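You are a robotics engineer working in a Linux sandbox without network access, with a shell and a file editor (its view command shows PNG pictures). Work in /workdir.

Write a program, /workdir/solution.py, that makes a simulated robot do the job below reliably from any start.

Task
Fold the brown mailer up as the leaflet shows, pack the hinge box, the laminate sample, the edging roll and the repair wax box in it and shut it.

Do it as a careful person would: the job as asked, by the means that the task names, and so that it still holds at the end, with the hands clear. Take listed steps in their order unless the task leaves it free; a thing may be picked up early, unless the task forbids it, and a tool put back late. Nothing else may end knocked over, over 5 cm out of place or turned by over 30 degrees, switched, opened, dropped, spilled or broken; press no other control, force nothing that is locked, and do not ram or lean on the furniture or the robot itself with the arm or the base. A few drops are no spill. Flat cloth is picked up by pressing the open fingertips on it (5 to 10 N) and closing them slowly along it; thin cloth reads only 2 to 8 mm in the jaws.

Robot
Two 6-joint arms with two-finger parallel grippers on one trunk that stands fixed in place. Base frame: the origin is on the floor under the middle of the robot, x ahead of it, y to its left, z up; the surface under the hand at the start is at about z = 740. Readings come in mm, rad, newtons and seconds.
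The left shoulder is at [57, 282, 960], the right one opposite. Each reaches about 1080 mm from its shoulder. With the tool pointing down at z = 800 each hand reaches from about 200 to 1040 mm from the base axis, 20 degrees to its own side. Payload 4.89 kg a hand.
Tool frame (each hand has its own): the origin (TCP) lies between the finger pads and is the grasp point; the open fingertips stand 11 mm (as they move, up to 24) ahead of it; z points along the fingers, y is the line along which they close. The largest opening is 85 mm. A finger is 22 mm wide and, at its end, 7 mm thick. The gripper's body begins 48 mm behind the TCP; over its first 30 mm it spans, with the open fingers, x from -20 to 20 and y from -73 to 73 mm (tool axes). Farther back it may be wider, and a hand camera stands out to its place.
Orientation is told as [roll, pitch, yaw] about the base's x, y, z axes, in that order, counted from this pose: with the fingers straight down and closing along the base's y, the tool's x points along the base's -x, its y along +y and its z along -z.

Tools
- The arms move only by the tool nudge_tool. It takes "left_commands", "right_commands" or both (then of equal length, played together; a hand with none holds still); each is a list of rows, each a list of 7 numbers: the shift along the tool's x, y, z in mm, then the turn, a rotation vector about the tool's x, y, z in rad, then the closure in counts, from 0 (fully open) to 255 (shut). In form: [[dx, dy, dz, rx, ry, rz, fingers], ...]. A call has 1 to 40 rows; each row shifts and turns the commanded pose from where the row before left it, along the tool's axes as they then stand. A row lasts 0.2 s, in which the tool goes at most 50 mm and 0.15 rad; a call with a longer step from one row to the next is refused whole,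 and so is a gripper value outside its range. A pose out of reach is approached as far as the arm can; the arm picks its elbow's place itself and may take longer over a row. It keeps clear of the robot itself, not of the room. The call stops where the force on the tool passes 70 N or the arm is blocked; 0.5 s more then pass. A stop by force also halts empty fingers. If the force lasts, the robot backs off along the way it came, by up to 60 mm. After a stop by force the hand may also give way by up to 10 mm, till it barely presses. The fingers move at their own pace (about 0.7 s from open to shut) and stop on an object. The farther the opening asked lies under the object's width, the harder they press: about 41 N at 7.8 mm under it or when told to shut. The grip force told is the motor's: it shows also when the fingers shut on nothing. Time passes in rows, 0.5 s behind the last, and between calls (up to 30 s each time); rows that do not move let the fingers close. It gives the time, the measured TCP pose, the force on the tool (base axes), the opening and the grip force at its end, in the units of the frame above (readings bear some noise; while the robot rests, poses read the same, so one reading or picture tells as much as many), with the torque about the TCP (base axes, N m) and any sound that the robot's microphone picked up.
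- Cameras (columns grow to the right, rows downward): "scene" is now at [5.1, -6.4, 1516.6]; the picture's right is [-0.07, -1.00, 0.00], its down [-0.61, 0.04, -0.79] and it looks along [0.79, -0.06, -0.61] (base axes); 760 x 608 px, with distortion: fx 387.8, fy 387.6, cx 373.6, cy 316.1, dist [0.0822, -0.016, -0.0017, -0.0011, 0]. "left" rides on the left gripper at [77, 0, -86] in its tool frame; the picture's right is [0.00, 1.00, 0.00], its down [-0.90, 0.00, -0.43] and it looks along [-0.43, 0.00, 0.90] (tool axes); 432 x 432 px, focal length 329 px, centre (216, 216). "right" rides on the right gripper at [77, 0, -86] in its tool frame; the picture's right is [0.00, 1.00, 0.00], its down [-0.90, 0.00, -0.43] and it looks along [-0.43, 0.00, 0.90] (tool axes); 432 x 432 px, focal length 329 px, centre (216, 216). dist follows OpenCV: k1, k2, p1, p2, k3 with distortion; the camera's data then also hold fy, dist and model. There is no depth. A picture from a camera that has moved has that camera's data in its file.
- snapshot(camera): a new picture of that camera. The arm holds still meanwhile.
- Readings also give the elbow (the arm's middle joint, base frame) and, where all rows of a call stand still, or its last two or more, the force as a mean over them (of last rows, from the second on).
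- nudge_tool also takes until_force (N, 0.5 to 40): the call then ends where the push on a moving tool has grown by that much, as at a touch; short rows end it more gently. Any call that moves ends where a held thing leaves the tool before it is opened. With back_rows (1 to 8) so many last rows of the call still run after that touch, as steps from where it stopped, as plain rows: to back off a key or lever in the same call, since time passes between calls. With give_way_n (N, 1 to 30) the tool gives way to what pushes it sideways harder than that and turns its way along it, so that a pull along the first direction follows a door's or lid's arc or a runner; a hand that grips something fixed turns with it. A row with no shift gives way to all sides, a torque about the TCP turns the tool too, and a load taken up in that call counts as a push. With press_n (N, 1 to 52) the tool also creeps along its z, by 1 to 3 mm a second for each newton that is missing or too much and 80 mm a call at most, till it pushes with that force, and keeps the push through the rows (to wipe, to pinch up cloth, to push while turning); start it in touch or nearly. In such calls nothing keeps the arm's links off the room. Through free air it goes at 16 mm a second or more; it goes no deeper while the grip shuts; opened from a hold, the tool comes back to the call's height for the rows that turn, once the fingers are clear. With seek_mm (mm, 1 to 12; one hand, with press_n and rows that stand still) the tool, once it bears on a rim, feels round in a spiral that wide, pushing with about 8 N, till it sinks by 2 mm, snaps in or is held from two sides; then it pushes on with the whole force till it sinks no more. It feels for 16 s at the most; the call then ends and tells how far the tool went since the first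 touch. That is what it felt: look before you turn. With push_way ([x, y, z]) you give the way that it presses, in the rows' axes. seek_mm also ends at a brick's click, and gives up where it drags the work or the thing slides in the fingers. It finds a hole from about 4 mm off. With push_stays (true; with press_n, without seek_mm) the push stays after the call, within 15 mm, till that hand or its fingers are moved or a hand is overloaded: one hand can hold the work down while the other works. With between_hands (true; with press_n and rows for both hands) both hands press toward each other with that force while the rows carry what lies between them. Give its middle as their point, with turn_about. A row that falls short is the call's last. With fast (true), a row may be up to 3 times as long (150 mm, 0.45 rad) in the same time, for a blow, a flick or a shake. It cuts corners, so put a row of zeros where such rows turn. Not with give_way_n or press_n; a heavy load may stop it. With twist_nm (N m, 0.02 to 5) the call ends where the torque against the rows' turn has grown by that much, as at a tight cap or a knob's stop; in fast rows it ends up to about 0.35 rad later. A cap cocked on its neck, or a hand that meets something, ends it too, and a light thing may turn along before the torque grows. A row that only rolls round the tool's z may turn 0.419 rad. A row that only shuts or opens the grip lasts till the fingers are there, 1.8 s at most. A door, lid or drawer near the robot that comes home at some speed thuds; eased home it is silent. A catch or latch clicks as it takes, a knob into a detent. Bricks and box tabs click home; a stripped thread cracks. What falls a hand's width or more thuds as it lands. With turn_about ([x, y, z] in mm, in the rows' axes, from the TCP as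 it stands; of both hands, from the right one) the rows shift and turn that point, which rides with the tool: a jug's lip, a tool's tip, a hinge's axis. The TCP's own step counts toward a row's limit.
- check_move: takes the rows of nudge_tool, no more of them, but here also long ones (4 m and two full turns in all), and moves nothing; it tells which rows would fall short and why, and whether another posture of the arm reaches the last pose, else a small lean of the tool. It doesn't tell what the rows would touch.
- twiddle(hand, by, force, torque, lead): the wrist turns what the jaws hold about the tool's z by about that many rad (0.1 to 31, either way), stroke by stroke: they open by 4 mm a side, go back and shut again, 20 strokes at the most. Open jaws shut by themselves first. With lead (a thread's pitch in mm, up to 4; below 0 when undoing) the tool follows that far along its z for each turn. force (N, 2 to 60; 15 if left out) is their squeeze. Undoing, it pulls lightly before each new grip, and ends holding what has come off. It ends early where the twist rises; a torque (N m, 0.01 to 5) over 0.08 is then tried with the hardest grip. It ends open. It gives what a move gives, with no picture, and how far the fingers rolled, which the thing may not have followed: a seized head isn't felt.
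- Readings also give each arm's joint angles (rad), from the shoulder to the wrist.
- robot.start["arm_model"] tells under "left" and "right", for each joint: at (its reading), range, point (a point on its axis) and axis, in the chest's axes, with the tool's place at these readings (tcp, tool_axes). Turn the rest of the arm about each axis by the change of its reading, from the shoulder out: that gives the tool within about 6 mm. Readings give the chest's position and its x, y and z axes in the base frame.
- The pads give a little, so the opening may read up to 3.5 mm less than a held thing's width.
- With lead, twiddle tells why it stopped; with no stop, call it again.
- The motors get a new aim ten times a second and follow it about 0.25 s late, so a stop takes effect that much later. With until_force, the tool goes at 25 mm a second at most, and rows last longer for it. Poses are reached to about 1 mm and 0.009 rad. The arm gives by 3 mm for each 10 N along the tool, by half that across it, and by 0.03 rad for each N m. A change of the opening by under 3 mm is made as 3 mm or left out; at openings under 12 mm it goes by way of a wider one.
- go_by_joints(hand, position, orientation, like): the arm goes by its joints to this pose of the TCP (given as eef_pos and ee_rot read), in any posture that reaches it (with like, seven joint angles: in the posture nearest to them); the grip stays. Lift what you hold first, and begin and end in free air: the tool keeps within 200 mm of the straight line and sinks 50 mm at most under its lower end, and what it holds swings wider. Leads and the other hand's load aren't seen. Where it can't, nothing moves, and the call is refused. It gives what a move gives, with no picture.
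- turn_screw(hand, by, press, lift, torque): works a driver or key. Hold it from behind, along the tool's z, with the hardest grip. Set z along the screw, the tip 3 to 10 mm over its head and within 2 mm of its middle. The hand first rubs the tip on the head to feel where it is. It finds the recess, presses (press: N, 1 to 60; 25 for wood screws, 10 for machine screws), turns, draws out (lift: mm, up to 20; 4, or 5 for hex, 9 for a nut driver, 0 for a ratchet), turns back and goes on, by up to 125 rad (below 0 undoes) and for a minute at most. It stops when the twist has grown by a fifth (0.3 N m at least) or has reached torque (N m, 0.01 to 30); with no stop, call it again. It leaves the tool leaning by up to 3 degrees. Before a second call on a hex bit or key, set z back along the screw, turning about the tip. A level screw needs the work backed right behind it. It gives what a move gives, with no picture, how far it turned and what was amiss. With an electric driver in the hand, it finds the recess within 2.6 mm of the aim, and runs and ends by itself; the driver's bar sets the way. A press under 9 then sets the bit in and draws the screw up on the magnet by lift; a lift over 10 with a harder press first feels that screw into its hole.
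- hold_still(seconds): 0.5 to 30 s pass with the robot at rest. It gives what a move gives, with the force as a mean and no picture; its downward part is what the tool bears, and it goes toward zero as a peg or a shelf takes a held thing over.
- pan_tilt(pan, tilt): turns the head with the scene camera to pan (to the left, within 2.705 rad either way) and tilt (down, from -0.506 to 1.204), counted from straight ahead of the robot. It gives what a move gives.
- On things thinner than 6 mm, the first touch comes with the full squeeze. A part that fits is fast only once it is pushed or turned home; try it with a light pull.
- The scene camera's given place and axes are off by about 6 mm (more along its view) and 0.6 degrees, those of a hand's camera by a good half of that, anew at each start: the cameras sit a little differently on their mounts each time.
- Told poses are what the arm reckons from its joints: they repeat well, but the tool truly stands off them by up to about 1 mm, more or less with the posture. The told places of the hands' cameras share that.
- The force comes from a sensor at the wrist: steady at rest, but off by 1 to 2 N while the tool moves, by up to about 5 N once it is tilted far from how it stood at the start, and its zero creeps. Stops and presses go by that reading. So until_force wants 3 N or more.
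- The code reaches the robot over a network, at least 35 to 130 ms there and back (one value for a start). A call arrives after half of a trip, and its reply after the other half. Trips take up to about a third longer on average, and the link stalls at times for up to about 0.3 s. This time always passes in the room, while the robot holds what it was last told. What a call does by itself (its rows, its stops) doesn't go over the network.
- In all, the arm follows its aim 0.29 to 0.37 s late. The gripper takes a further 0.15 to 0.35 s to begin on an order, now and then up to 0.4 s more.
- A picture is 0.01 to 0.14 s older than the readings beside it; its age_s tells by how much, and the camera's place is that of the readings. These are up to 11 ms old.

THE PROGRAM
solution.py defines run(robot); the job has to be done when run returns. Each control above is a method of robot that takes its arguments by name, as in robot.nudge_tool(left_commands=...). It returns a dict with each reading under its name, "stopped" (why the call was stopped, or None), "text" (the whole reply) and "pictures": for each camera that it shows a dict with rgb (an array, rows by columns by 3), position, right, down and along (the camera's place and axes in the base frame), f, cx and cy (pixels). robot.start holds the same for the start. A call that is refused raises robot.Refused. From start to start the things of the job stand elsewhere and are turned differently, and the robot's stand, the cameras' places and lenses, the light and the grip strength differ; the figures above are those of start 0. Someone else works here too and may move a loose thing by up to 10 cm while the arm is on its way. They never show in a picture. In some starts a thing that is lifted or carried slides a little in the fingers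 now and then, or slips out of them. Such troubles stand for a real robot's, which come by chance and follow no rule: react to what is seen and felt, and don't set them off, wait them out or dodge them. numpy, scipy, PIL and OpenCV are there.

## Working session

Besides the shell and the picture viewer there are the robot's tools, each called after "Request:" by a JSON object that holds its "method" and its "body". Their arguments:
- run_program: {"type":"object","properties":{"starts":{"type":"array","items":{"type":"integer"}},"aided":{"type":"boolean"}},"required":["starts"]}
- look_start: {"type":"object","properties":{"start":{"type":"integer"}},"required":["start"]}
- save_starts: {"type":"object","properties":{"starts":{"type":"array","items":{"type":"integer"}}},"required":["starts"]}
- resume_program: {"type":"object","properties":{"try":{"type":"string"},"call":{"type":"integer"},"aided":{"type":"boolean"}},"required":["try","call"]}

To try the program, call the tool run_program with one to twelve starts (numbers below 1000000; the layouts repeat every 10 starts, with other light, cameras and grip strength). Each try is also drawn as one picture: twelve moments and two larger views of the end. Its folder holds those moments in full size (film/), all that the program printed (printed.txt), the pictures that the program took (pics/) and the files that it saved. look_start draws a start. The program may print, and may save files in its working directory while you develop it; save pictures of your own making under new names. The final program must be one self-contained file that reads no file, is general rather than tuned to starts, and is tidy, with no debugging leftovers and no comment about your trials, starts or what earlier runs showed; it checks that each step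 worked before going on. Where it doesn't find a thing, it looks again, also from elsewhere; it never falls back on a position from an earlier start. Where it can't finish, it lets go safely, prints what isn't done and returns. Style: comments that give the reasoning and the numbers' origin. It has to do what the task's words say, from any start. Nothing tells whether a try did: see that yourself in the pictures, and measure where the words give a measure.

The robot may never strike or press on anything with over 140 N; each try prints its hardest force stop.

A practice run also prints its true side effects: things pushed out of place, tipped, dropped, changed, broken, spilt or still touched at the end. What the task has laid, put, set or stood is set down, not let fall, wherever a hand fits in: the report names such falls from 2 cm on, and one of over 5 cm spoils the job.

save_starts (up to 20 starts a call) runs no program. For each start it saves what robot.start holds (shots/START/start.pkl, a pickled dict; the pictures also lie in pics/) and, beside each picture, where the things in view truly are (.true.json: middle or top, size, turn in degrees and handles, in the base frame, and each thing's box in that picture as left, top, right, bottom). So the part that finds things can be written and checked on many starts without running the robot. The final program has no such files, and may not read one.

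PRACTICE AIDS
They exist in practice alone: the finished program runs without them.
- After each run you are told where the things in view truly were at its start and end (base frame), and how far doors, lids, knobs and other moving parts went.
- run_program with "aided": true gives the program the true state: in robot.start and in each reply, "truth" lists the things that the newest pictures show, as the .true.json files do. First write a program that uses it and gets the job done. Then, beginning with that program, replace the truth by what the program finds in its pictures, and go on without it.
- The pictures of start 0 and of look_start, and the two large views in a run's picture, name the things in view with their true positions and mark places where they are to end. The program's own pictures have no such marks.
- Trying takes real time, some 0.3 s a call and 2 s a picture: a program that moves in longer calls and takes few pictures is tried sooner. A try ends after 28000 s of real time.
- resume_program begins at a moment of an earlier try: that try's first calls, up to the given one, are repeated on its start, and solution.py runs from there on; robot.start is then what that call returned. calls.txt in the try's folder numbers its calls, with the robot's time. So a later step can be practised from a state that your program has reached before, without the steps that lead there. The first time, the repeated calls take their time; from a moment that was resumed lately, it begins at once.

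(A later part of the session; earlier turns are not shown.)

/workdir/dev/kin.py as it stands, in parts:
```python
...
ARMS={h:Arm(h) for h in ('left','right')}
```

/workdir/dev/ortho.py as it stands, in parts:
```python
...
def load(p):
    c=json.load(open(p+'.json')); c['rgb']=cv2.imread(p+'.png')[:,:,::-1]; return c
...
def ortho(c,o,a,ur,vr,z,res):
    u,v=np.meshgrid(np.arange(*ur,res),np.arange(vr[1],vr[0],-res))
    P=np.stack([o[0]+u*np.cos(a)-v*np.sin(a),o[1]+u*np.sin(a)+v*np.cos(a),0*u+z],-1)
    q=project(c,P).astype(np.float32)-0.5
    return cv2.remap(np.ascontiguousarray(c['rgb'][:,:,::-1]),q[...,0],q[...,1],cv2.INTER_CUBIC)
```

View /tmp/b.png

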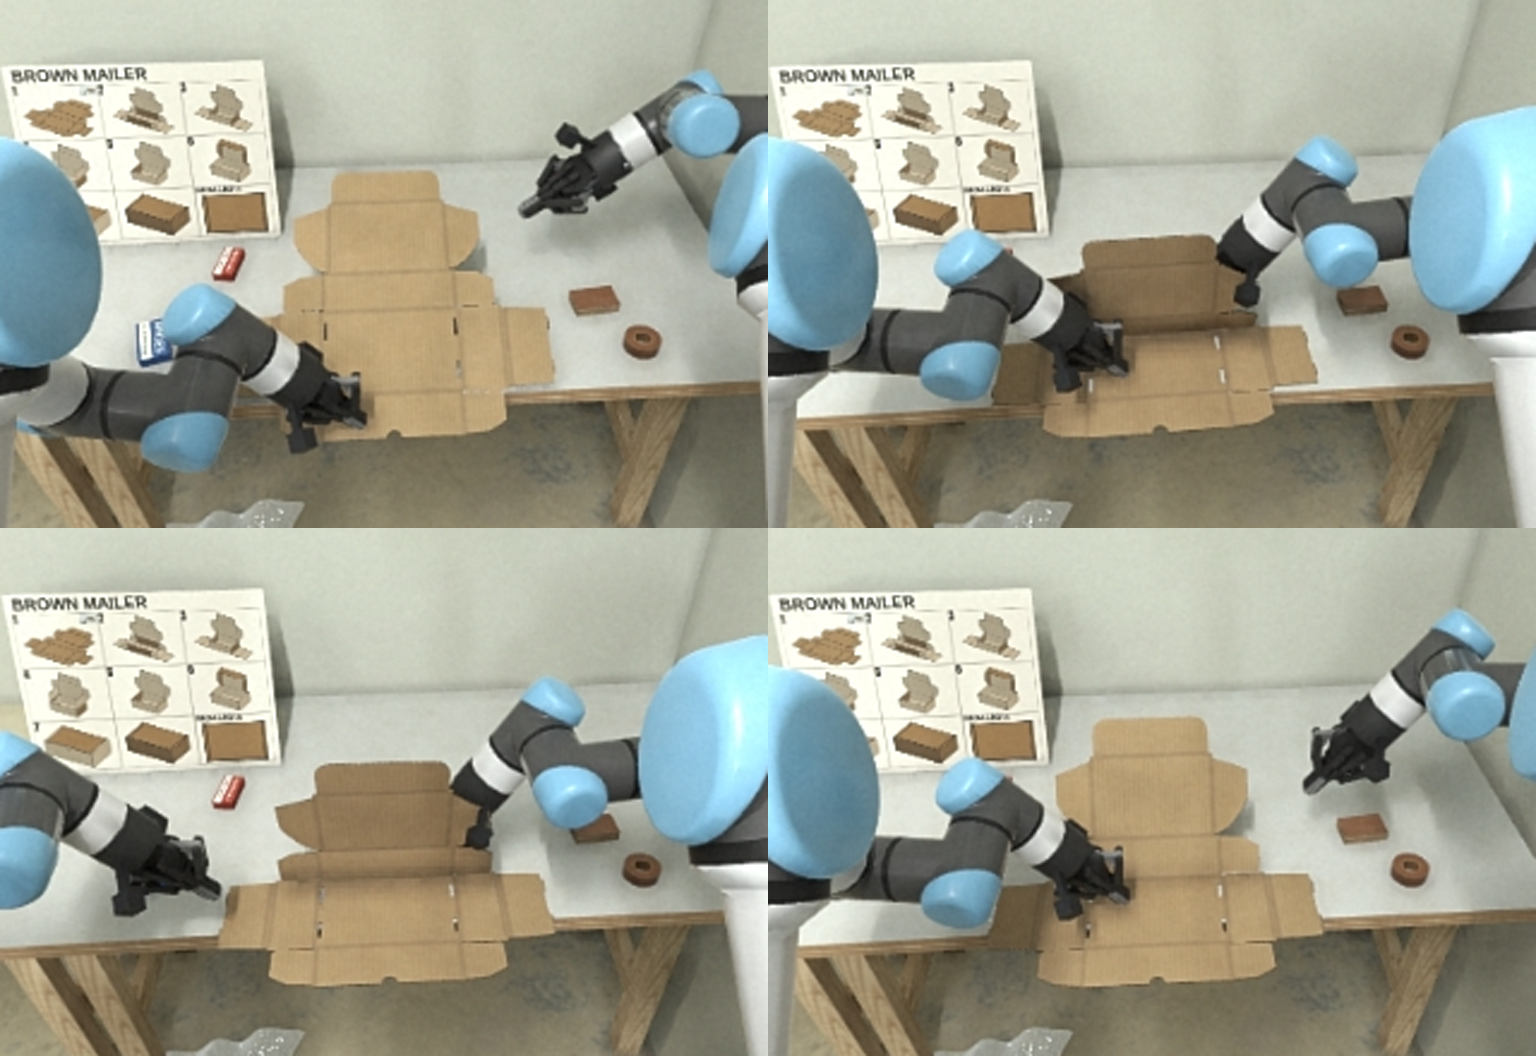

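```bash
cd /workdir; ls; ls dev runs shots | head -80; cat dev/lib1.py dev/st1.py
```

```text
dev
pics
runs
shots
solution.py
start0
dev:
geo.py
kin.py
lib0.py
lib1.py
ortho.py
st1.py

runs:
002_start5
003_start5
004_start5
005_start5
006_start5
007_start5
008_start5
009_start5
010_start5
011_start5
012_start4
013_start4

shots:
0
1
10
11
12
13
14
15
16
17
18
19
2
3
4
5
6
7
8
9
import numpy as np, cv2, json, pickle, math
from scipy.spatial.transform import Rotation as Rot
R0 = np.diag([-1.0, 1.0, -1.0])
TIP=24.1
def rpy2R(rpy): return Rot.from_euler('xyz', rpy).as_matrix() @ R0
def R2rpy(R): return Rot.from_matrix(R @ R0.T).as_euler('xyz')
def unit(v): v=np.array(v,float); return v/np.linalg.norm(v)
def sind(a): return math.sin(math.radians(a))
def cosd(a): return math.cos(math.radians(a))
def rot(axis,deg): return Rot.from_rotvec(unit(axis)*math.radians(deg)).as_matrix()
U,V,W=np.eye(3)
def ori(cam=-90, lean=0, toward=0):
    """cam: azimuth (deg, from +u to +v) of the camera side; the wrist leans by lean toward azimuth toward"""
    x=np.array([cosd(cam),sind(cam),0]); z=-W
    R=np.stack([x,np.cross(z,x),z],1)
    return rot([-sind(toward),cosd(toward),0],lean)@R
class Frame:
    def __init__(s,x,y,yaw,z=740.0):
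        s.o=np.array([x,y,z],float); s.yaw=yaw; s.R=rot(W,yaw)
    def pose(s,p,R,off=(0,0,TIP)):
        Rw=s.R@R
        return s.o+s.R@np.array(p,float)-Rw@np.array(off,float), Rw
    def local(s,p): return s.R.T@(np.array(p)-s.o)
class Rig:
    def __init__(s, robot):
        s.r = robot; s.last = robot.start
        if 'left_eef_pos' not in s.last: s.last=robot.hold_still(seconds=0.5)
        s.grip = {h:int(round(np.clip(255*(1-s.last[h+'_finger_gap']/85.2),0,255))) for h in ('left','right')}
        s.cmd = {h:s.pose(h) for h in ('left','right')}
        s.n=0
    def pose(s,h): return np.array(s.last[h+'_eef_pos'],float), rpy2R(s.last[h+'_ee_rot'])
    def force(s,h): return np.array(s.last[h+'_wrist_force'])
    def tip(s,h,off=(0,0,TIP)):
        p,R=s.pose(h); return p+R@np.array(off,float)
    def move(s,left=None,right=None,step=45,turn=0.14,gl=None,gr=None,rest=0,**kw):
        ways={h:(w if isinstance(w,list) else [w]) for h,w in (('left',left),('right',right)) if w is not None}
        for h,g in (('left',gl),('right',gr)):
            if g is not None:
                s.grip[h]=g; ways.setdefault(h,[s.cmd[h]])
        n=max(len(w) for w in ways.values())
        cur={h:s.cmd[h] for h in ways}; dense={h:[] for h in ways}
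        for i in range(n):
            tg={h:w[min(i,len(w)-1)] for h,w in ways.items()}
            rv={h:Rot.from_matrix(cur[h][1].T@tg[h][1]).as_rotvec() for h in ways}
            k=max(1,*[int(np.ceil(max(np.linalg.norm(tg[h][0]-cur[h][0])/step,np.linalg.norm(rv[h])/turn)-1e-6)) for h in ways])
            for h in ways:
                for j in range(1,k+1):
                    dense[h].append((cur[h][0]+(tg[h][0]-cur[h][0])*j/k, cur[h][1]@Rot.from_rotvec(rv[h]*j/k).as_matrix()))
                cur[h]=tg[h]
        for h in ways: dense[h]+=[dense[h][-1]]*rest
        N=len(next(iter(dense.values())))
        for a in range(0,N,40):
            args={}; before=dict(s.cmd)
            for h in ways:
                rows=[]; p,R=s.cmd[h]
                for q,Q in dense[h][a:a+40]:
                    rows.append([float(x) for x in (*(R.T@(q-p)),*Rot.from_matrix(R.T@Q).as_rotvec())]+[int(s.grip[h])]); p,R=q,Q
                args[h+'_commands']=rows; s.cmd[h]=(p,R)
            s.last=s.r.nudge_tool(**args,**kw); s.n+=1
            st=s.last['stopped']
            if st:
                if 'as was asked' not in st: print('STOP',s.n,st)
                for h in ways:
                    pts=[before[h]]+dense[h][a:a+40]; m=s.pose(h)[0]; best=None
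                    for (p,R),(q,Q) in zip(pts,pts[1:]):
                        d=q-p; t=np.clip((m-p)@d/max(d@d,1e-9),0,1); e=np.linalg.norm(p+t*d-m)
                        if best is None or e<best[0]: best=(e,p+t*d,R@Rot.from_rotvec(t*Rot.from_matrix(R.T@Q).as_rotvec()).as_matrix())
                    s.cmd[h]=best[1:]
                break
            extra=[l for l in s.last['text'].split('\n') if not l.startswith(('t:','left_','right_','chest','head','left joints allow','right joints allow'))]
            if extra: print('TEXT',s.n,extra)
        return s.last
    def one(s,h,way,g=None,**kw): return s.move(**{h:way,'g'+h[0]:g},**kw)
    def shifted(s,h,d): return s.cmd[h][0]+np.array(d,float), s.cmd[h][1]
    def snap(s,c):
        r=s.r.snapshot(camera=c); s.n+=1
        if 'truth' in r: s.last=dict(s.last,truth=r['truth'])
        return r['pictures'][c]
    def truth(s): return {t['name'].replace('brown mailer ',''):t for t in s.last['truth']}
    def frame(s):
        T=s.truth(); m=T['brown mailer']; return Frame(m['centre'][0],m['centre'][1],m['yaw'])
    def show(s,tag,F,hands=('left','right')):
        T=s.truth() if 'truth' in s.last else {}
        ang=' '.join(f"{''.join(w[0] for w in n.split())}={t['now']:.0f}" for n,t in sorted(T.items()) if 'now' in t and abs(t['now'])>0.6)
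        m=T.get('brown mailer')
        ms=f"{np.round(F.local(m['centre']),0).tolist()} y{m['yaw']-F.yaw:.0f} t{m['tilt']}" if m else ''
        hs=' '.join(f"{h[0].upper()}{np.round(F.local(s.tip(h)),1).tolist()} F{np.round(F.R.T@s.force(h),1).tolist()}" for h in hands)
        print(f"{s.n} {tag} {hs} | {ms} | {ang}".replace(', ',','))
PIV={'back wall':(0,64),'front wall':(0,-64),'left outer wall':(-103.4,0),'right outer wall':(103.4,0)}
FLAT={'left back ear':(-100,96.5),'right back ear':(100,96.5),'left front ear':(-100,-96.3),'right front ear':(100,-96.3),'left inner wall':(-173.1,0),'right inner wall':(173.1,0),'left wall top':(-166.3,0),'right wall top':(166.3,0),'lid':(0,127),'tuck flap':(0,251.7),'left lid wing':(-92.2,188),'right lid wing':(92.2,188)}
def tframe(g):
    T=g.truth(); A=[(0,0)];B=[T['brown mailer']['centre'][:2]]
    for n,t in T.items():
        if n in PIV: A.append(PIV[n]);B.append(t['pivot'][:2])
        elif n in FLAT and t['pivot'][2]<743 and t['centre'][2]<743: A.append(FLAT[n]);B.append(t['pivot'][:2])
    A=np.array(A,float);B=np.array(B,float)
    if len(A)<3: return g.frame()
    a=A-A.mean(0);b=B-B.mean(0); y=math.atan2((a[:,0]*b[:,1]-a[:,1]*b[:,0]).sum(),(a*b).sum())
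    o=B.mean(0)-rot(W,math.degrees(y))[:2,:2]@A.mean(0)
    return Frame(o[0],o[1],math.degrees(y))
def wrap(a): return (a+180)%360-180
WORLD=Frame(0,0,-90)
def drag(g,goal):
    RL=WORLD.R@ori(-90,20,180); RR=WORLD.R@ori(-90,20,0)
    def at(p,R,w): return np.array([p[0],p[1],740+w])-R@[0,0,TIP],R
    for it in range(8):
        F=tframe(g); dy=wrap(goal.yaw-F.yaw)
        print('drag',F.o,F.yaw)
        if abs(dy)<1 and np.linalg.norm(F.o-goal.o)<3: return F
        c0=F.o+F.R@[0,40,0]; c1=goal.o+goal.R@[0,40,0]
        d=np.clip(dy,-50,50)
        def pts(t):
            c=c0+(c1-c0)*t; e=rot(W,d*(t-.5))@[0,105,0]; return c+e,c-e
        l,r=pts(0)
        g.move(left=[at(l,RL,40),at(l,RL,12)],right=[at(r,RR,40),at(r,RR,12)],gl=255,gr=255)
        ts=np.linspace(0,1,8)
        g.move(left=at(l,RL,0),right=at(r,RR,0),step=4); g.show('press',F)
        g.move(left=[at(pts(t)[0],RL,0) for t in ts],right=[at(pts(t)[1],RR,0) for t in ts],step=8); g.show('dragged',F)
        l,r=pts(1)
        g.move(left=at(l,RL,40),right=at(r,RR,40),step=10)
    return tframe(g)
def panel(F,hinge,out,th,r,R,along=(0,0,0),gap=0):
    """tip against the outer face of a panel that hinges at `hinge`, lies along `out` when flat and is raised by th"""
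    out=np.array(out,float); d=out*cosd(th)+W*sind(th); n=out*sind(th)-W*cosd(th)
    p=np.array(hinge,float)+along+d*r+n*(1.5+gap+11*abs(n@R[:,0])+7*abs(n@R[:,1]))
    return F.pose(p,R)
def lin(x,xs,ys): return float(np.interp(x,xs,ys))
def hold(g,F,h,u,v,R,depth=10,pull=0):
    low=3+11*abs(R[2,0])+7*abs(R[2,1])
    g.one(h,[F.pose([u,v,low+6],R)])
    g.one(h,[F.pose([u,v,low],R),F.pose([u,v-0.2*depth+pull,low-depth],R)],step=4)
def back_wall(g,F):
    P=F.pose
    RL=ori(-90,35,190); RS=ori(180,60,0)
    g.move(left=[P([-40,-105,80],RL),P([-40,-105,14],RL)],right=[P([230,199,120],RS),P([175,199,45],RS)],gl=255,gr=255)
    g.move(left=P([-40,-105,-10],RL),step=4); g.show('seesaw',F)
    g.snap('scene')
    g.move(right=[P([165,199,16],RS),P([95,199,16],RS)],step=15); g.show('under',F)
    g.move(left=P([-40,-105,40],RL),step=6); g.show('let go',F)
    g.move(left=P([-45,-20,45],RL)); 
    g.move(left=P([-45,-20,14],RL),step=6)
    hold(g,F,'left',-45,-20,RL); g.show('hold',F)
    def way(th):
        R=ori(lin(th,[20,90],[180,270]),lin(th,[60,90,120],[60,55,35]),0)
        return panel(F,(0,64,1.5),V,th,lin(th,[90,115],[135,50]),R,U*lin(th,[90,115],[95,50]))
    for ths in ([20,30,40],[50,60,70,80,90],[95,100,105,110,115,120]):
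        g.move(right=[way(t) for t in ths],step=15); g.show(f'arc{ths[-1]}',F)
    g.snap('scene')
    g.move(left=[P([-45,-20,20],RL),P([-230,-60,70],RL)],step=25); g.show('away',F)
    g.move(right=[way(t) for t in (125,130,135,140)],step=5); g.show('140',F)
    for k in range(4):
        g.move(right=g.shifted('right',[0,0,-5]),step=5); g.show('down',F)
    g.snap('scene')
    g.move(right=[way(t) for t in (140,130,120)],step=8); g.show('120',F)
    g.move(left=[P([-45,-20,20],RL)],step=25); hold(g,F,'left',-45,-20,RL); g.show('hold',F)
    R=ori(-90,35,0)
    g.move(right=[panel(F,(0,64,1.5),V,t,50,R,U*50) for t in (110,100,90)]+[P([100,110,70],R),P([230,110,90],R)],step=15); g.show('rel',F)
    g.snap('scene'); g.show('rel',F)
```

```bash
cd /workdir; cat dev/kin.py dev/ortho.py; cat solution.py | tail -60; cat shots/4/pics/000_scene.true.json | head -150
```

```text
import pickle,numpy as np
from scipy.spatial.transform import Rotation as Rot
M=pickle.load(open('/workdir/shots/0/start.pkl','rb'))['arm_model']
IDX=[0,1,3,4,5,6]
def rod(a,t):
    K=np.array([[0,-a[2],a[1]],[a[2],0,-a[0]],[-a[1],a[0],0]]); return np.eye(3)+np.sin(t)*K+(1-np.cos(t))*K@K
class Arm:
    def __init__(s,h):
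        m=M[h]; s.q0=np.array(m['at'])[IDX]; s.P=np.array(m['point'])[IDX]+[0,0,960]; s.A=np.array(m['axis'])[IDX]
        s.A/=np.linalg.norm(s.A,axis=1)[:,None]; s.rng=np.array(m['range'])[IDX]; s.tcp=np.array(m['tcp'])+[0,0,960]; s.R=np.array(m['tool_axes']).T
    def fk(s,q):
        R=np.eye(3); t=np.zeros(3); P=[];A=[]
        for i in range(6):
            p=R@s.P[i]+t; a=R@s.A[i]; P.append(p);A.append(a)
            Q=rod(a,q[i]-s.q0[i]); R=Q@R; t=Q@(t-p)+p
        return R@s.tcp+t,R@s.R,np.array(P),np.array(A)
    def ik(s,p,R,q=None,it=60):
        q=s.q0.copy() if q is None else q.copy()
        for k in range(it):
            t,Q,P,A=s.fk(q)
            e=np.r_[(p-t)/300,Rot.from_matrix(R@Q.T).as_rotvec()]
            if np.abs(e).max()<1e-4: break
            J=np.vstack([np.cross(A,t-P).T/300,A.T])
            dq=J.T@np.linalg.solve(J@J.T+1e-4*np.eye(6),e)
            dq*=min(1,0.25/np.abs(dq).max()); q=np.clip(q+dq,s.rng[:,0],s.rng[:,1])
        return q,np.abs(e).max()<2e-3
    def margin(s,q): return np.minimum(q-s.rng[:,0],s.rng[:,1]-q)
ARMS={h:Arm(h) for h in ('left','right')}
import json,numpy as np,cv2
def load(p):
    c=json.load(open(p+'.json')); c['rgb']=cv2.imread(p+'.png')[:,:,::-1]; return c
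def project(c,P):
    d=P-np.array(c['position']); z=d@np.array(c['along']); x=d@np.array(c['right'])/z; y=d@np.array(c['down'])/z
    if 'dist' in c:
        k1,k2,p1,p2,k3=c['dist']; r=x*x+y*y; s=1+k1*r+k2*r*r+k3*r**3
        x,y=x*s+2*p1*x*y+p2*(r+2*x*x),y*s+p1*(r+2*y*y)+2*p2*x*y
    return np.stack([c['f']*x+c['cx'],c.get('fy',c['f'])*y+c['cy']],-1)
def ortho(c,o,a,ur,vr,z,res):
    u,v=np.meshgrid(np.arange(*ur,res),np.arange(vr[1],vr[0],-res))
    P=np.stack([o[0]+u*np.cos(a)-v*np.sin(a),o[1]+u*np.sin(a)+v*np.cos(a),0*u+z],-1)
    q=project(c,P).astype(np.float32)-0.5
    return cv2.remap(np.ascontiguousarray(c['rgb'][:,:,::-1]),q[...,0],q[...,1],cv2.INTER_CUBIC)
def drag(g,goal):
    RL=WORLD.R@ori(-90,20,180); RR=WORLD.R@ori(-90,20,0)
    def at(p,R,w): return np.array([p[0],p[1],740+w])-R@[0,0,TIP],R
    for it in range(8):
        F=tframe(g); dy=wrap(goal.yaw-F.yaw)
        print('drag',F.o,F.yaw)
        if abs(dy)<1 and np.linalg.norm(F.o-goal.o)<3: return F
        c0=F.o+F.R@[0,40,0]; c1=goal.o+goal.R@[0,40,0]
        d=np.clip(dy,-50,50)
        def pts(t):
            c=c0+(c1-c0)*t; e=rot(W,d*(t-.5))@[0,105,0]; return c+e,c-e
        l,r=pts(0)
        g.move(left=[at(l,RL,40),at(l,RL,12)],right=[at(r,RR,40),at(r,RR,12)],gl=255,gr=255)
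        ts=np.linspace(0,1,8)
        g.move(left=at(l,RL,0),right=at(r,RR,0),step=4); g.show('press',F)
        g.move(left=[at(pts(t)[0],RL,0) for t in ts],right=[at(pts(t)[1],RR,0) for t in ts],step=8); g.show('dragged',F)
        l,r=pts(1)
        g.move(left=at(l,RL,40),right=at(r,RR,40),step=10)
    return tframe(g)
def panel(F,hinge,out,th,r,R,along=(0,0,0),gap=0):
    """tip against the outer face of a panel that hinges at `hinge`, lies along `out` when flat and is raised by th"""
    out=np.array(out,float); d=out*cosd(th)+W*sind(th); n=out*sind(th)-W*cosd(th)
    p=np.array(hinge,float)+along+d*r+n*(1.5+gap+11*abs(n@R[:,0])+7*abs(n@R[:,1]))
    return F.pose(p,R)
def lin(x,xs,ys): return float(np.interp(x,xs,ys))
def hold(g,F,h,u,v,R,depth=10,pull=0):
    low=3+11*abs(R[2,0])+7*abs(R[2,1])
    g.one(h,[F.pose([u,v,low+6],R)])
    g.one(h,[F.pose([u,v,low],R),F.pose([u,v-0.2*depth+pull,low-depth],R)],step=4)
def back_wall(g,F):
    P=F.pose
    RL=ori(-90,35,190); RS=ori(180,60,0)
    g.move(left=[P([-40,-105,80],RL),P([-40,-105,14],RL)],right=[P([230,199,120],RS),P([175,199,45],RS)],gl=255,gr=255)
    g.move(left=P([-40,-105,-10],RL),step=4); g.show('seesaw',F)
    g.snap('scene')
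    g.move(right=[P([165,199,16],RS),P([95,199,16],RS)],step=15); g.show('under',F)
    g.move(left=P([-40,-105,40],RL),step=6); g.show('let go',F)
    g.move(left=P([-45,-20,45],RL)); 
    g.move(left=P([-45,-20,14],RL),step=6)
    hold(g,F,'left',-45,-20,RL); g.show('hold',F)
    def way(th):
        R=ori(lin(th,[20,90],[180,270]),lin(th,[60,90,120],[60,55,35]),0)
        return panel(F,(0,64,1.5),V,th,lin(th,[90,115],[135,50]),R,U*lin(th,[90,115],[95,50]))
    for ths in ([20,30,40],[50,60,70,80,90],[95,100,105,110,115,120]):
        g.move(right=[way(t) for t in ths],step=15); g.show(f'arc{ths[-1]}',F)
    g.snap('scene')
    g.move(left=[P([-45,-20,20],RL),P([-230,-60,70],RL)],step=25); g.show('away',F)
    g.move(right=[way(t) for t in (125,130,135,140)],step=5); g.show('140',F)
    for k in range(4):
        g.move(right=g.shifted('right',[0,0,-5]),step=5); g.show('down',F)
    g.snap('scene')
    g.move(right=[way(t) for t in (140,130,120)],step=8); g.show('120',F)
    g.move(left=[P([-45,-20,20],RL)],step=25); hold(g,F,'left',-45,-20,RL); g.show('hold',F)
    R=ori(-90,35,0)
    g.move(right=[panel(F,(0,64,1.5),V,t,50,R,U*50) for t in (110,100,90)]+[P([100,110,70],R),P([230,110,90],R)],step=15); g.show('rel',F)
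    g.snap('scene'); g.show('rel',F)
def run(robot):
    g=Rig(robot)
    F=tframe(g); g.snap('scene')
    back_wall(g,F)
{"time_s": 0.0, "things": [{"name": "brown mailer", "centre": [745.0, 28.0, 741.0], "size": [206.0, 128.0, 3.0], "yaw": -101.0, "tilt": 0, "foot_top_z": [740.0, 743.0], "box": [324, 316, 384, 346]}, {"name": "hinge box", "centre": [750.0, 361.0, 749.0], "size": [80.0, 45.0, 18.0], "yaw": -165.0, "tilt": 0, "foot_top_z": [740.0, 758.0], "box": [256, 322, 272, 344]}, {"name": "brown mailer inside", "top": [749.0, 28.0, 743.0], "size": [162.0, 101.0], "yaw": -101.0}, {"name": "laminate sample", "centre": [797.0, -330.0, 749.0], "size": [70.0, 45.0, 18.0], "yaw": -84.0, "tilt": 0, "foot_top_z": [740.0, 758.0], "box": [437, 309, 459, 322]}, {"name": "edging roll", "centre": [701.0, -380.0, 749.0], "size": [54.0, 54.0, 19.0], "yaw": 41.0, "tilt": 0, "foot_top_z": [740.0, 759.0], "box": [460, 325, 475, 340]}, {"name": "repair wax box", "centre": [930.0, 274.0, 748.0], "size": [70.0, 35.0, 17.0], "yaw": 171.0, "tilt": 0, "foot_top_z": [740.0, 757.0], "box": [288, 296, 299, 307]}, {"name": "brown mailer left front ear", "centre": [678.0, 173.0, 741.0], "handles": [[686.0, 195.0, 741.0]], "moves": "turns", "axis": [0.98, -0.19, 0.0], "pivot": [670.0, 145.0, 741.0], "now": -0.0, "shut_open": [90.0, 0.0], "box": [305, 339, 325, 354]}, {"name": "brown mailer left wall top", "centre": [778.0, 195.0, 741.0], "moves": "turns", "axis": [0.98, -0.19, 0.0], "pivot": [777.0, 192.0, 741.0], "now": 0.0, "shut_open": [90.0, 0.0], "box": [306, 315, 317, 339]}, {"name": "brown mailer left outer wall", "centre": [771.0, 161.0, 741.0], "moves": "turns", "axis": [0.98, -0.19, 0.0], "pivot": [765.0, 130.0, 741.0], "now": 0.0, "shut_open": [90.0, 0.0], "box": [306, 315, 332, 341]},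 {"name": "brown mailer left inner wall", "centre": [784.0, 229.0, 741.0], "handles": [[789.0, 252.0, 741.0]], "moves": "turns", "axis": [0.98, -0.19, 0.0], "pivot": [779.0, 198.0, 741.0], "now": 0.0, "shut_open": [90.0, 0.0], "box": [289, 314, 315, 339]}, {"name": "brown mailer front wall", "centre": [652.0, 47.0, 741.0], "moves": "turns", "axis": [0.19, 0.98, 0.0], "pivot": [683.0, 41.0, 741.0], "now": 0.0, "shut_open": [90.0, 0.0], "box": [320, 340, 380, 360]}, {"name": "brown mailer right inner wall", "centre": [706.0, -172.0, 741.0], "handles": [[702.0, -195.0, 741.0]], "moves": "turns", "axis": [-0.98, 0.19, 0.0], "pivot": [712.0, -141.0, 741.0], "now": 0.0, "shut_open": [90.0, 0.0], "box": [400, 323, 419, 349]}, {"name": "brown mailer right wall top", "centre": [713.0, -138.0, 741.0], "moves": "turns", "axis": [-0.98, 0.19, 0.0], "pivot": [713.0, -135.0, 741.0], "now": 0.0, "shut_open": [90.0, 0.0], "box": [398, 323, 402, 348]}, {"name": "brown mailer left back ear", "centre": [862.0, 137.0, 741.0], "handles": [[863.0, 160.0, 741.0]], "moves": "turns", "axis": [0.98, -0.19, 0.0], "pivot": [859.0, 108.0, 741.0], "now": 0.0, "shut_open": [90.0, 0.0], "box": [319, 306, 337, 316]}, {"name": "brown mailer right outer wall", "centre": [719.0, -104.0, 741.0], "moves": "turns", "axis": [-0.98, 0.19, 0.0], "pivot": [726.0, -73.0, 741.0], "now": 0.0, "shut_open": [90.0, 0.0], "box": [381, 321, 401, 349]}, {"name": "brown mailer right back ear", "centre": [813.0, -116.0, 741.0], "handles": [[805.0, -138.0, 741.0]], "moves": "turns", "axis": [-0.98, 0.19, 0.0], "pivot": [821.0, -88.0, 741.0], "now": 0.0, "shut_open": [90.0, 0.0], "box": [384, 311, 400, 322]}]}
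```

```bash
cd /workdir; ls runs/013_start4 runs/013_start4/* start0/pics pics; cat runs/013_start4/printed.txt | tail -40; cat runs/013_start4/calls.txt | tail -40
```

```text
runs/013_start4/calls.txt
runs/013_start4/film.png
runs/013_start4/printed.txt
runs/013_start4/solution.py

pics:

runs/013_start4:
calls.txt
film
film.png
pics
printed.txt
solution.py

runs/013_start4/film:
00_0s.png
01_7s.png
02_19s.png
03_24s.png
04_33s.png
05_41s.png
06_53s.png
07_54s.png
08_61s.png
09_66s.png
10_71s.png
11_72s.png

runs/013_start4/pics:
018_scene.json
018_scene.png
022_scene.json
022_scene.png
035_scene.json
035_scene.png
043_scene.json
043_scene.png
051_scene.json
051_scene.png

start0/pics:
000_left.json
000_left.png
000_right.json
000_right.png
000_scene.json
000_scene.png
STOP 2 stopped in row 15 (right hand): the arm was blocked (forearm on something outside); the commanded pose is now the measured one
TEXT 3 ['the right forearm leant on something, up to 10 N', 'stops so far: 1']
3 seesaw L[-41.8,-106.3,-9.8] F[-0.9,-0.0,2.2] R[211.7,186.8,128.3] F[-0.4,0.8,-0.8] | [1.0,-8.0,31.0] y1 t25 | bw=-1 fw=-4
TEXT 5 ['the right forearm leant on something, up to 9 N', 'stops so far: 1']
5 under L[-41.5,-106.5,-9.8] F[-0.5,-0.1,1.7] R[95.2,198.7,16.8] F[0.1,-0.9,-1.9] | [1.0,-8.0,31.0] y1 t25 | bw=-1 fw=-4
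TEXT 6 ['stops so far: 1']
6 let go L[-42.6,-106.3,39.7] F[0.4,0.5,-2.2] R[95.3,198.7,16.8] F[-0.1,-1.0,-1.9] | [-0.0,-3.0,20.0] y-0 t13 | bw=-1 fw=-1 lfe=1 rlw=2
TEXT 7 ['stops so far: 1']
TEXT 8 ['stops so far: 1']
TEXT 9 ['stops so far: 1']
TEXT 10 ['stops so far: 1']
10 hold L[-48.1,-20.9,4.5] F[1.0,4.5,14.5] R[95.3,198.7,16.7] F[0.5,-0.7,-2.7] | [-1.0,-3.0,2.0] y1 t0 | bw=12 lfe=1 low=1 l=4 rlw=31
TEXT 11 ['stops so far: 1']
11 arc40 L[-48.3,-21.2,4.5] F[0.6,4.8,13.5] R[95.7,176.5,78.8] F[0.5,0.1,-3.2] | [-2.0,-3.0,2.0] y1 t0 | bw=34 lfe=1 low=1 l=8 rlw=30
TEXT 12 ['stops so far: 1']
12 arc90 L[-48.2,-21.3,4.7] F[-1.3,2.7,14.3] R[95.2,77.0,137.8] F[0.6,1.2,-1.4] | [-1.0,-4.0,1.0] y1 t0 | bw=84 lfe=1 low=1 l=8 rlw=17
TEXT 13 ['stops so far: 1']
13 arc120 L[-49.6,-23.3,4.6] F[-5.5,-4.0,15.1] R[50.1,52.3,56.9] F[2.2,5.1,3.8] | [-5.0,-5.0,1.0] y3 t0 | bw=111 lfe=1 l=-9 rlw=16
TEXT 15 ['stops so far: 1']
15 away L[-232.9,-60.9,70.5] F[0.5,0.4,-1.6] R[49.7,50.5,53.9] F[0.1,0.9,0.7] | [-11.0,-33.0,3.0] y-4 t1 | bw=87 lfe=1 l=4 rlw=15 row=1
TEXT 16 ['stops so far: 1']
16 140 L[-232.8,-60.7,70.7] F[0.6,0.4,-1.8] R[49.5,34.7,48.8] F[0.2,0.7,9.4] | [-8.0,-40.0,2.0] y-1 t1 | bw=91 l=7 rlw=20 row=1
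TEXT 17 ['stops so far: 1']
17 down L[-232.8,-60.9,70.9] F[0.6,0.2,-1.4] R[50.6,34.6,46.6] F[2.1,-0.2,17.2] | [-7.0,-41.0,3.0] y-0 t1 | bw=91 l=7 rlw=20 row=1
TEXT 18 ['stops so far: 1']
18 down L[-232.8,-61.0,71.0] F[0.5,0.5,-1.6] R[51.5,35.1,44.9] F[2.0,-0.2,22.9] | [-7.0,-41.0,3.0] y-0 t1 | bw=91 l=8 rlw=20 row=1
TEXT 19 ['stops so far: 1']
19 down L[-232.8,-61.1,71.3] F[0.8,0.5,-1.7] R[52.0,35.0,43.0] F[3.1,-0.2,29.5] | [-7.0,-42.0,3.0] y-0 t1 | bw=91 l=8 rlw=20 row=1
TEXT 20 ['stops so far: 1']
20 down L[-232.8,-61.2,71.4] F[0.5,0.4,-1.8] R[52.0,35.3,41.2] F[4.0,-1.7,36.2] | [-6.0,-43.0,3.0] y1 t1 | bw=90 l=9 rlw=20 row=1
TEXT 22 ['stops so far: 1']
22 120 L[-232.8,-60.6,70.8] F[0.8,0.4,-1.7] R[50.0,50.2,53.2] F[-0.2,0.1,1.3] | [-6.0,-43.0,3.0] y1 t1 | bw=86 l=6 rlw=19 row=1
TEXT 23 ['stops so far: 1']
TEXT 24 ['stops so far: 1']
TEXT 25 ['stops so far: 1']
25 hold L[-47.8,-21.4,4.6] F[0.9,2.2,14.7] R[50.0,50.0,53.5] F[-0.5,-0.0,0.3] | [-6.0,-42.0,1.0] y-0 t0 | bw=86 llw=-1 l=5 rlw=18 row=1
TEXT 26 ['stops so far: 1']
26 rel L[-47.8,-21.5,4.6] F[0.1,2.0,15.0] R[230.8,109.2,91.4] F[-0.8,0.3,-0.4] | [-6.0,-42.0,1.0] y-0 t0 | bw=48 lfe=1 llw=-1 l=1 rlw=16
27 rel L[-47.8,-21.5,4.6] F[0.1,2.0,15.0] R[230.8,109.2,91.4] F[-0.8,0.3,-0.4] | [-6.0,-42.0,1.0] y-0 t0 | bw=48 lfe=1 llw=-1 l=1 rlw=16
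1 2.5 s nudge_tool
2 3.7 s nudge_tool
3 7.3 s nudge_tool
4 8.7 s nudge_tool
5 9.7 s nudge_tool
6 10.9 s nudge_tool
7 13.2 s nudge_tool
8 14.6 s nudge_tool
9 15.6 s nudge_tool
10 16.9 s nudge_tool
11 19.1 s nudge_tool
12 20.5 s nudge_tool
13 23.6 s nudge_tool
14 23.6 s snapshot
15 27.0 s nudge_tool
16 33.2 s nudge_tool
17 33.3 s snapshot
18 37.6 s nudge_tool
19 40.8 s nudge_tool
20 41.8 s nudge_tool
21 43.7 s nudge_tool
22 44.5 s nudge_tool
23 46.1 s nudge_tool
24 48.0 s nudge_tool
25 50.7 s nudge_tool
26 53.5 s nudge_tool
27 53.5 s snapshot
28 56.0 s nudge_tool
29 57.4 s nudge_tool
30 58.2 s nudge_tool
31 59.0 s nudge_tool
32 59.9 s nudge_tool
33 60.7 s nudge_tool
34 60.7 s snapshot
35 62.8 s nudge_tool
36 65.0 s nudge_tool
37 65.8 s nudge_tool
38 67.4 s nudge_tool
39 71.5 s nudge_tool
40 71.5 s snapshot
```

View /workdir/start0/pics/000_scene.png

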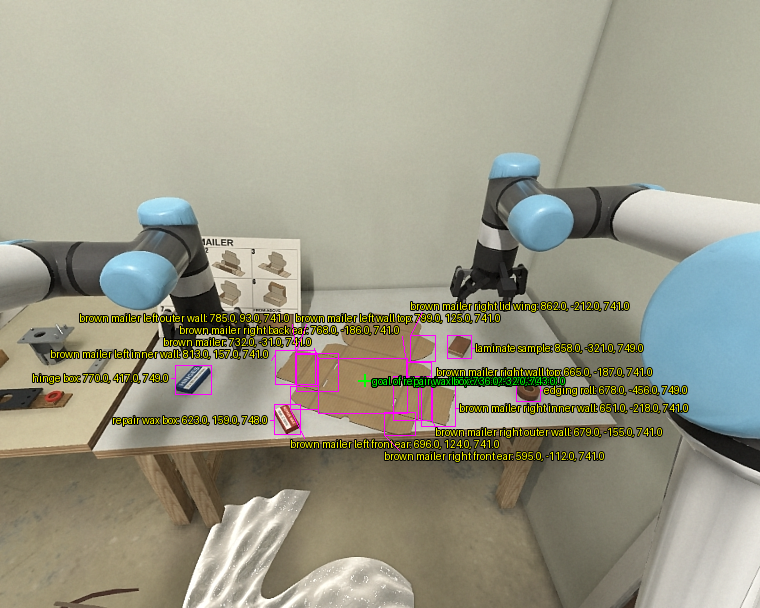

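View /workdir/runs/013_start4/film.png

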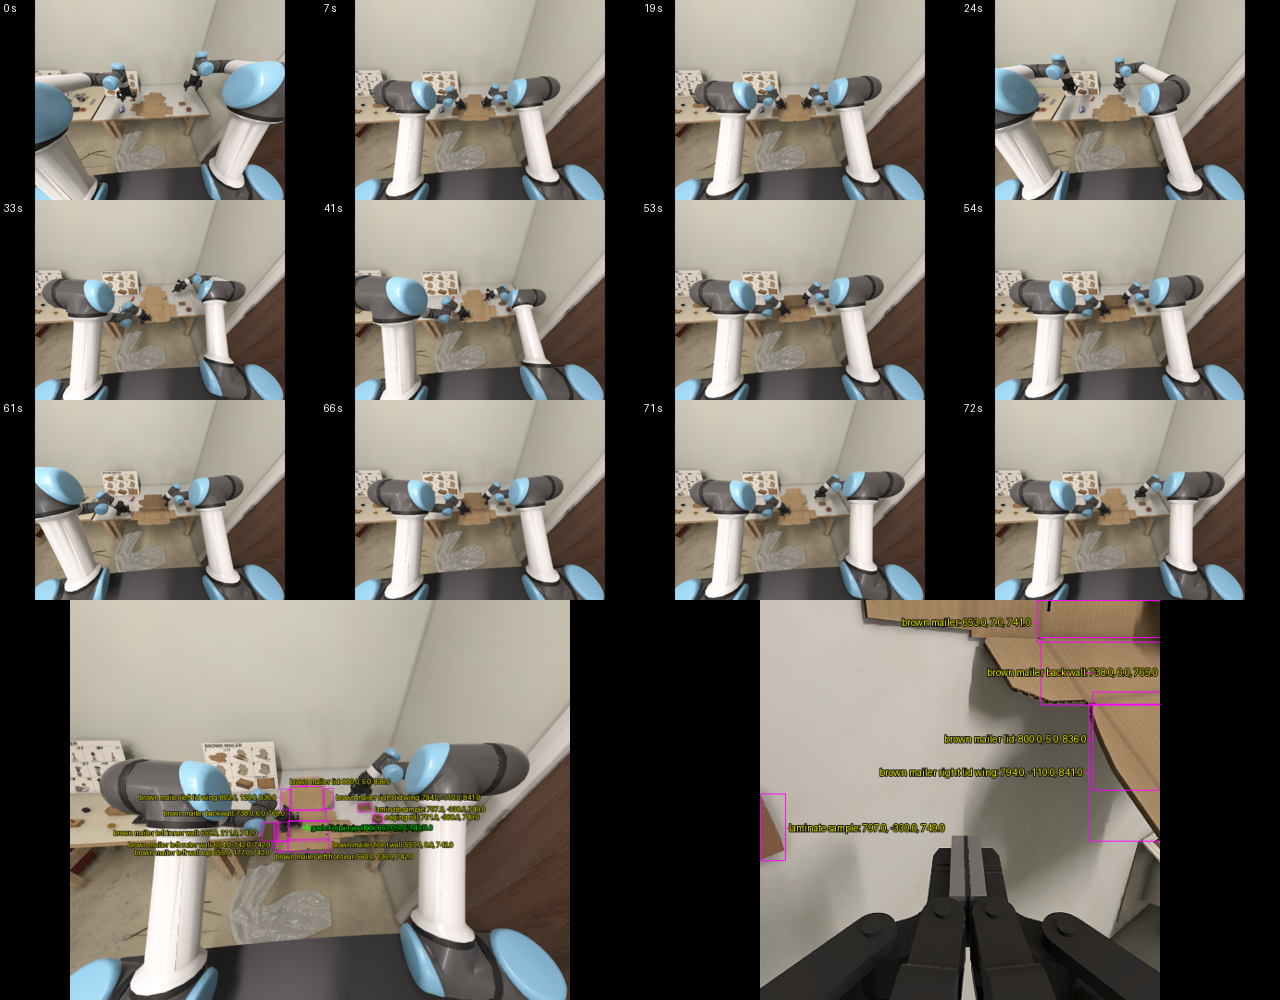

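```bash
cd /workdir/dev; python3 -c "
from kin import *
np.set_printoptions(suppress=True,precision=2,linewidth=150)
for h in ('left','right'):
    a=ARMS[h]; print(h,a.q0); print(np.c_[a.P,a.A,a.rng]); print(a.tcp)
"
cd /workdir; python3 - <<'E'
import pickle,numpy as np,cv2,json,sys
sys.path.insert(0,'dev')
from ortho import *
ims=[]
for s in range(10):
    st=pickle.load(open(f'shots/{s}/start.pkl','rb')); c=st['pictures']['scene']
    o=ortho(c,(850,0),-np.pi/2,(-760,760),(-400,400),740,2.5)
    o=np.ascontiguousarray(o)
    for x in range(500,1250,100):
        yy=int((400-(x-850))/2.5); cv2.line(o,(0,yy),(8,yy),(0,0,255),1); cv2.putText(o,str(x),(10,yy+4),0,0.35,(0,0,255),1)
    for y in range(-700,701,100):
        xx=int((760-y)/2.5); cv2.line(o,(xx,312),(xx,320),(0,0,255),1); cv2.putText(o,str(y//100),(xx-5,308),0,0.35,(0,0,255),1)
    cv2.putText(o,str(s),(570,25),0,0.8,(255,0,0),2)
    ims.append(o)
cv2.imwrite('/tmp/lay.png',np.vstack([np.hstack(ims[i:i+2]) for i in range(0,10,2)]))
E
```

```text
left [0.02 0.23 1.73 1.95 1.57 0.02]
[[  60.    420.    960.      0.      0.     -1.     -2.97    2.97]
 [  56.9   282.    960.      0.02    1.      0.     -1.66    1.95]
 [ 155.4   410.8  1374.1     0.02    1.      0.      0.03    2.86]
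 [ 519.2   402.6  1228.2    -0.02   -1.      0.     -1.15    4.76]
 [ 516.3   275.6  1228.2     1.     -0.02   -0.     -2.97    2.97]
 [ 615.9   273.3  1127.9     0.      0.      1.     -3.05    3.05]]
[615.5 273.2 985.8]
right [0.   0.29 1.51 1.8  1.57 0.  ]
[[  60.   -420.    960.      0.      0.      1.     -2.97    2.97]
 [  59.5  -282.    960.     -0.      1.      0.     -1.66    1.95]
 [ 181.6  -412.5  1367.2    -0.      1.      0.      0.03    2.86]
 [ 563.5  -411.1  1278.6     0.     -1.      0.     -1.15    4.76]
 [ 563.   -284.1  1278.6    -1.     -0.     -0.     -2.97    2.97]
 [ 663.   -283.7  1178.6     0.     -0.     -1.     -3.05    3.05]]
[ 663.1 -283.7 1036.6]
```

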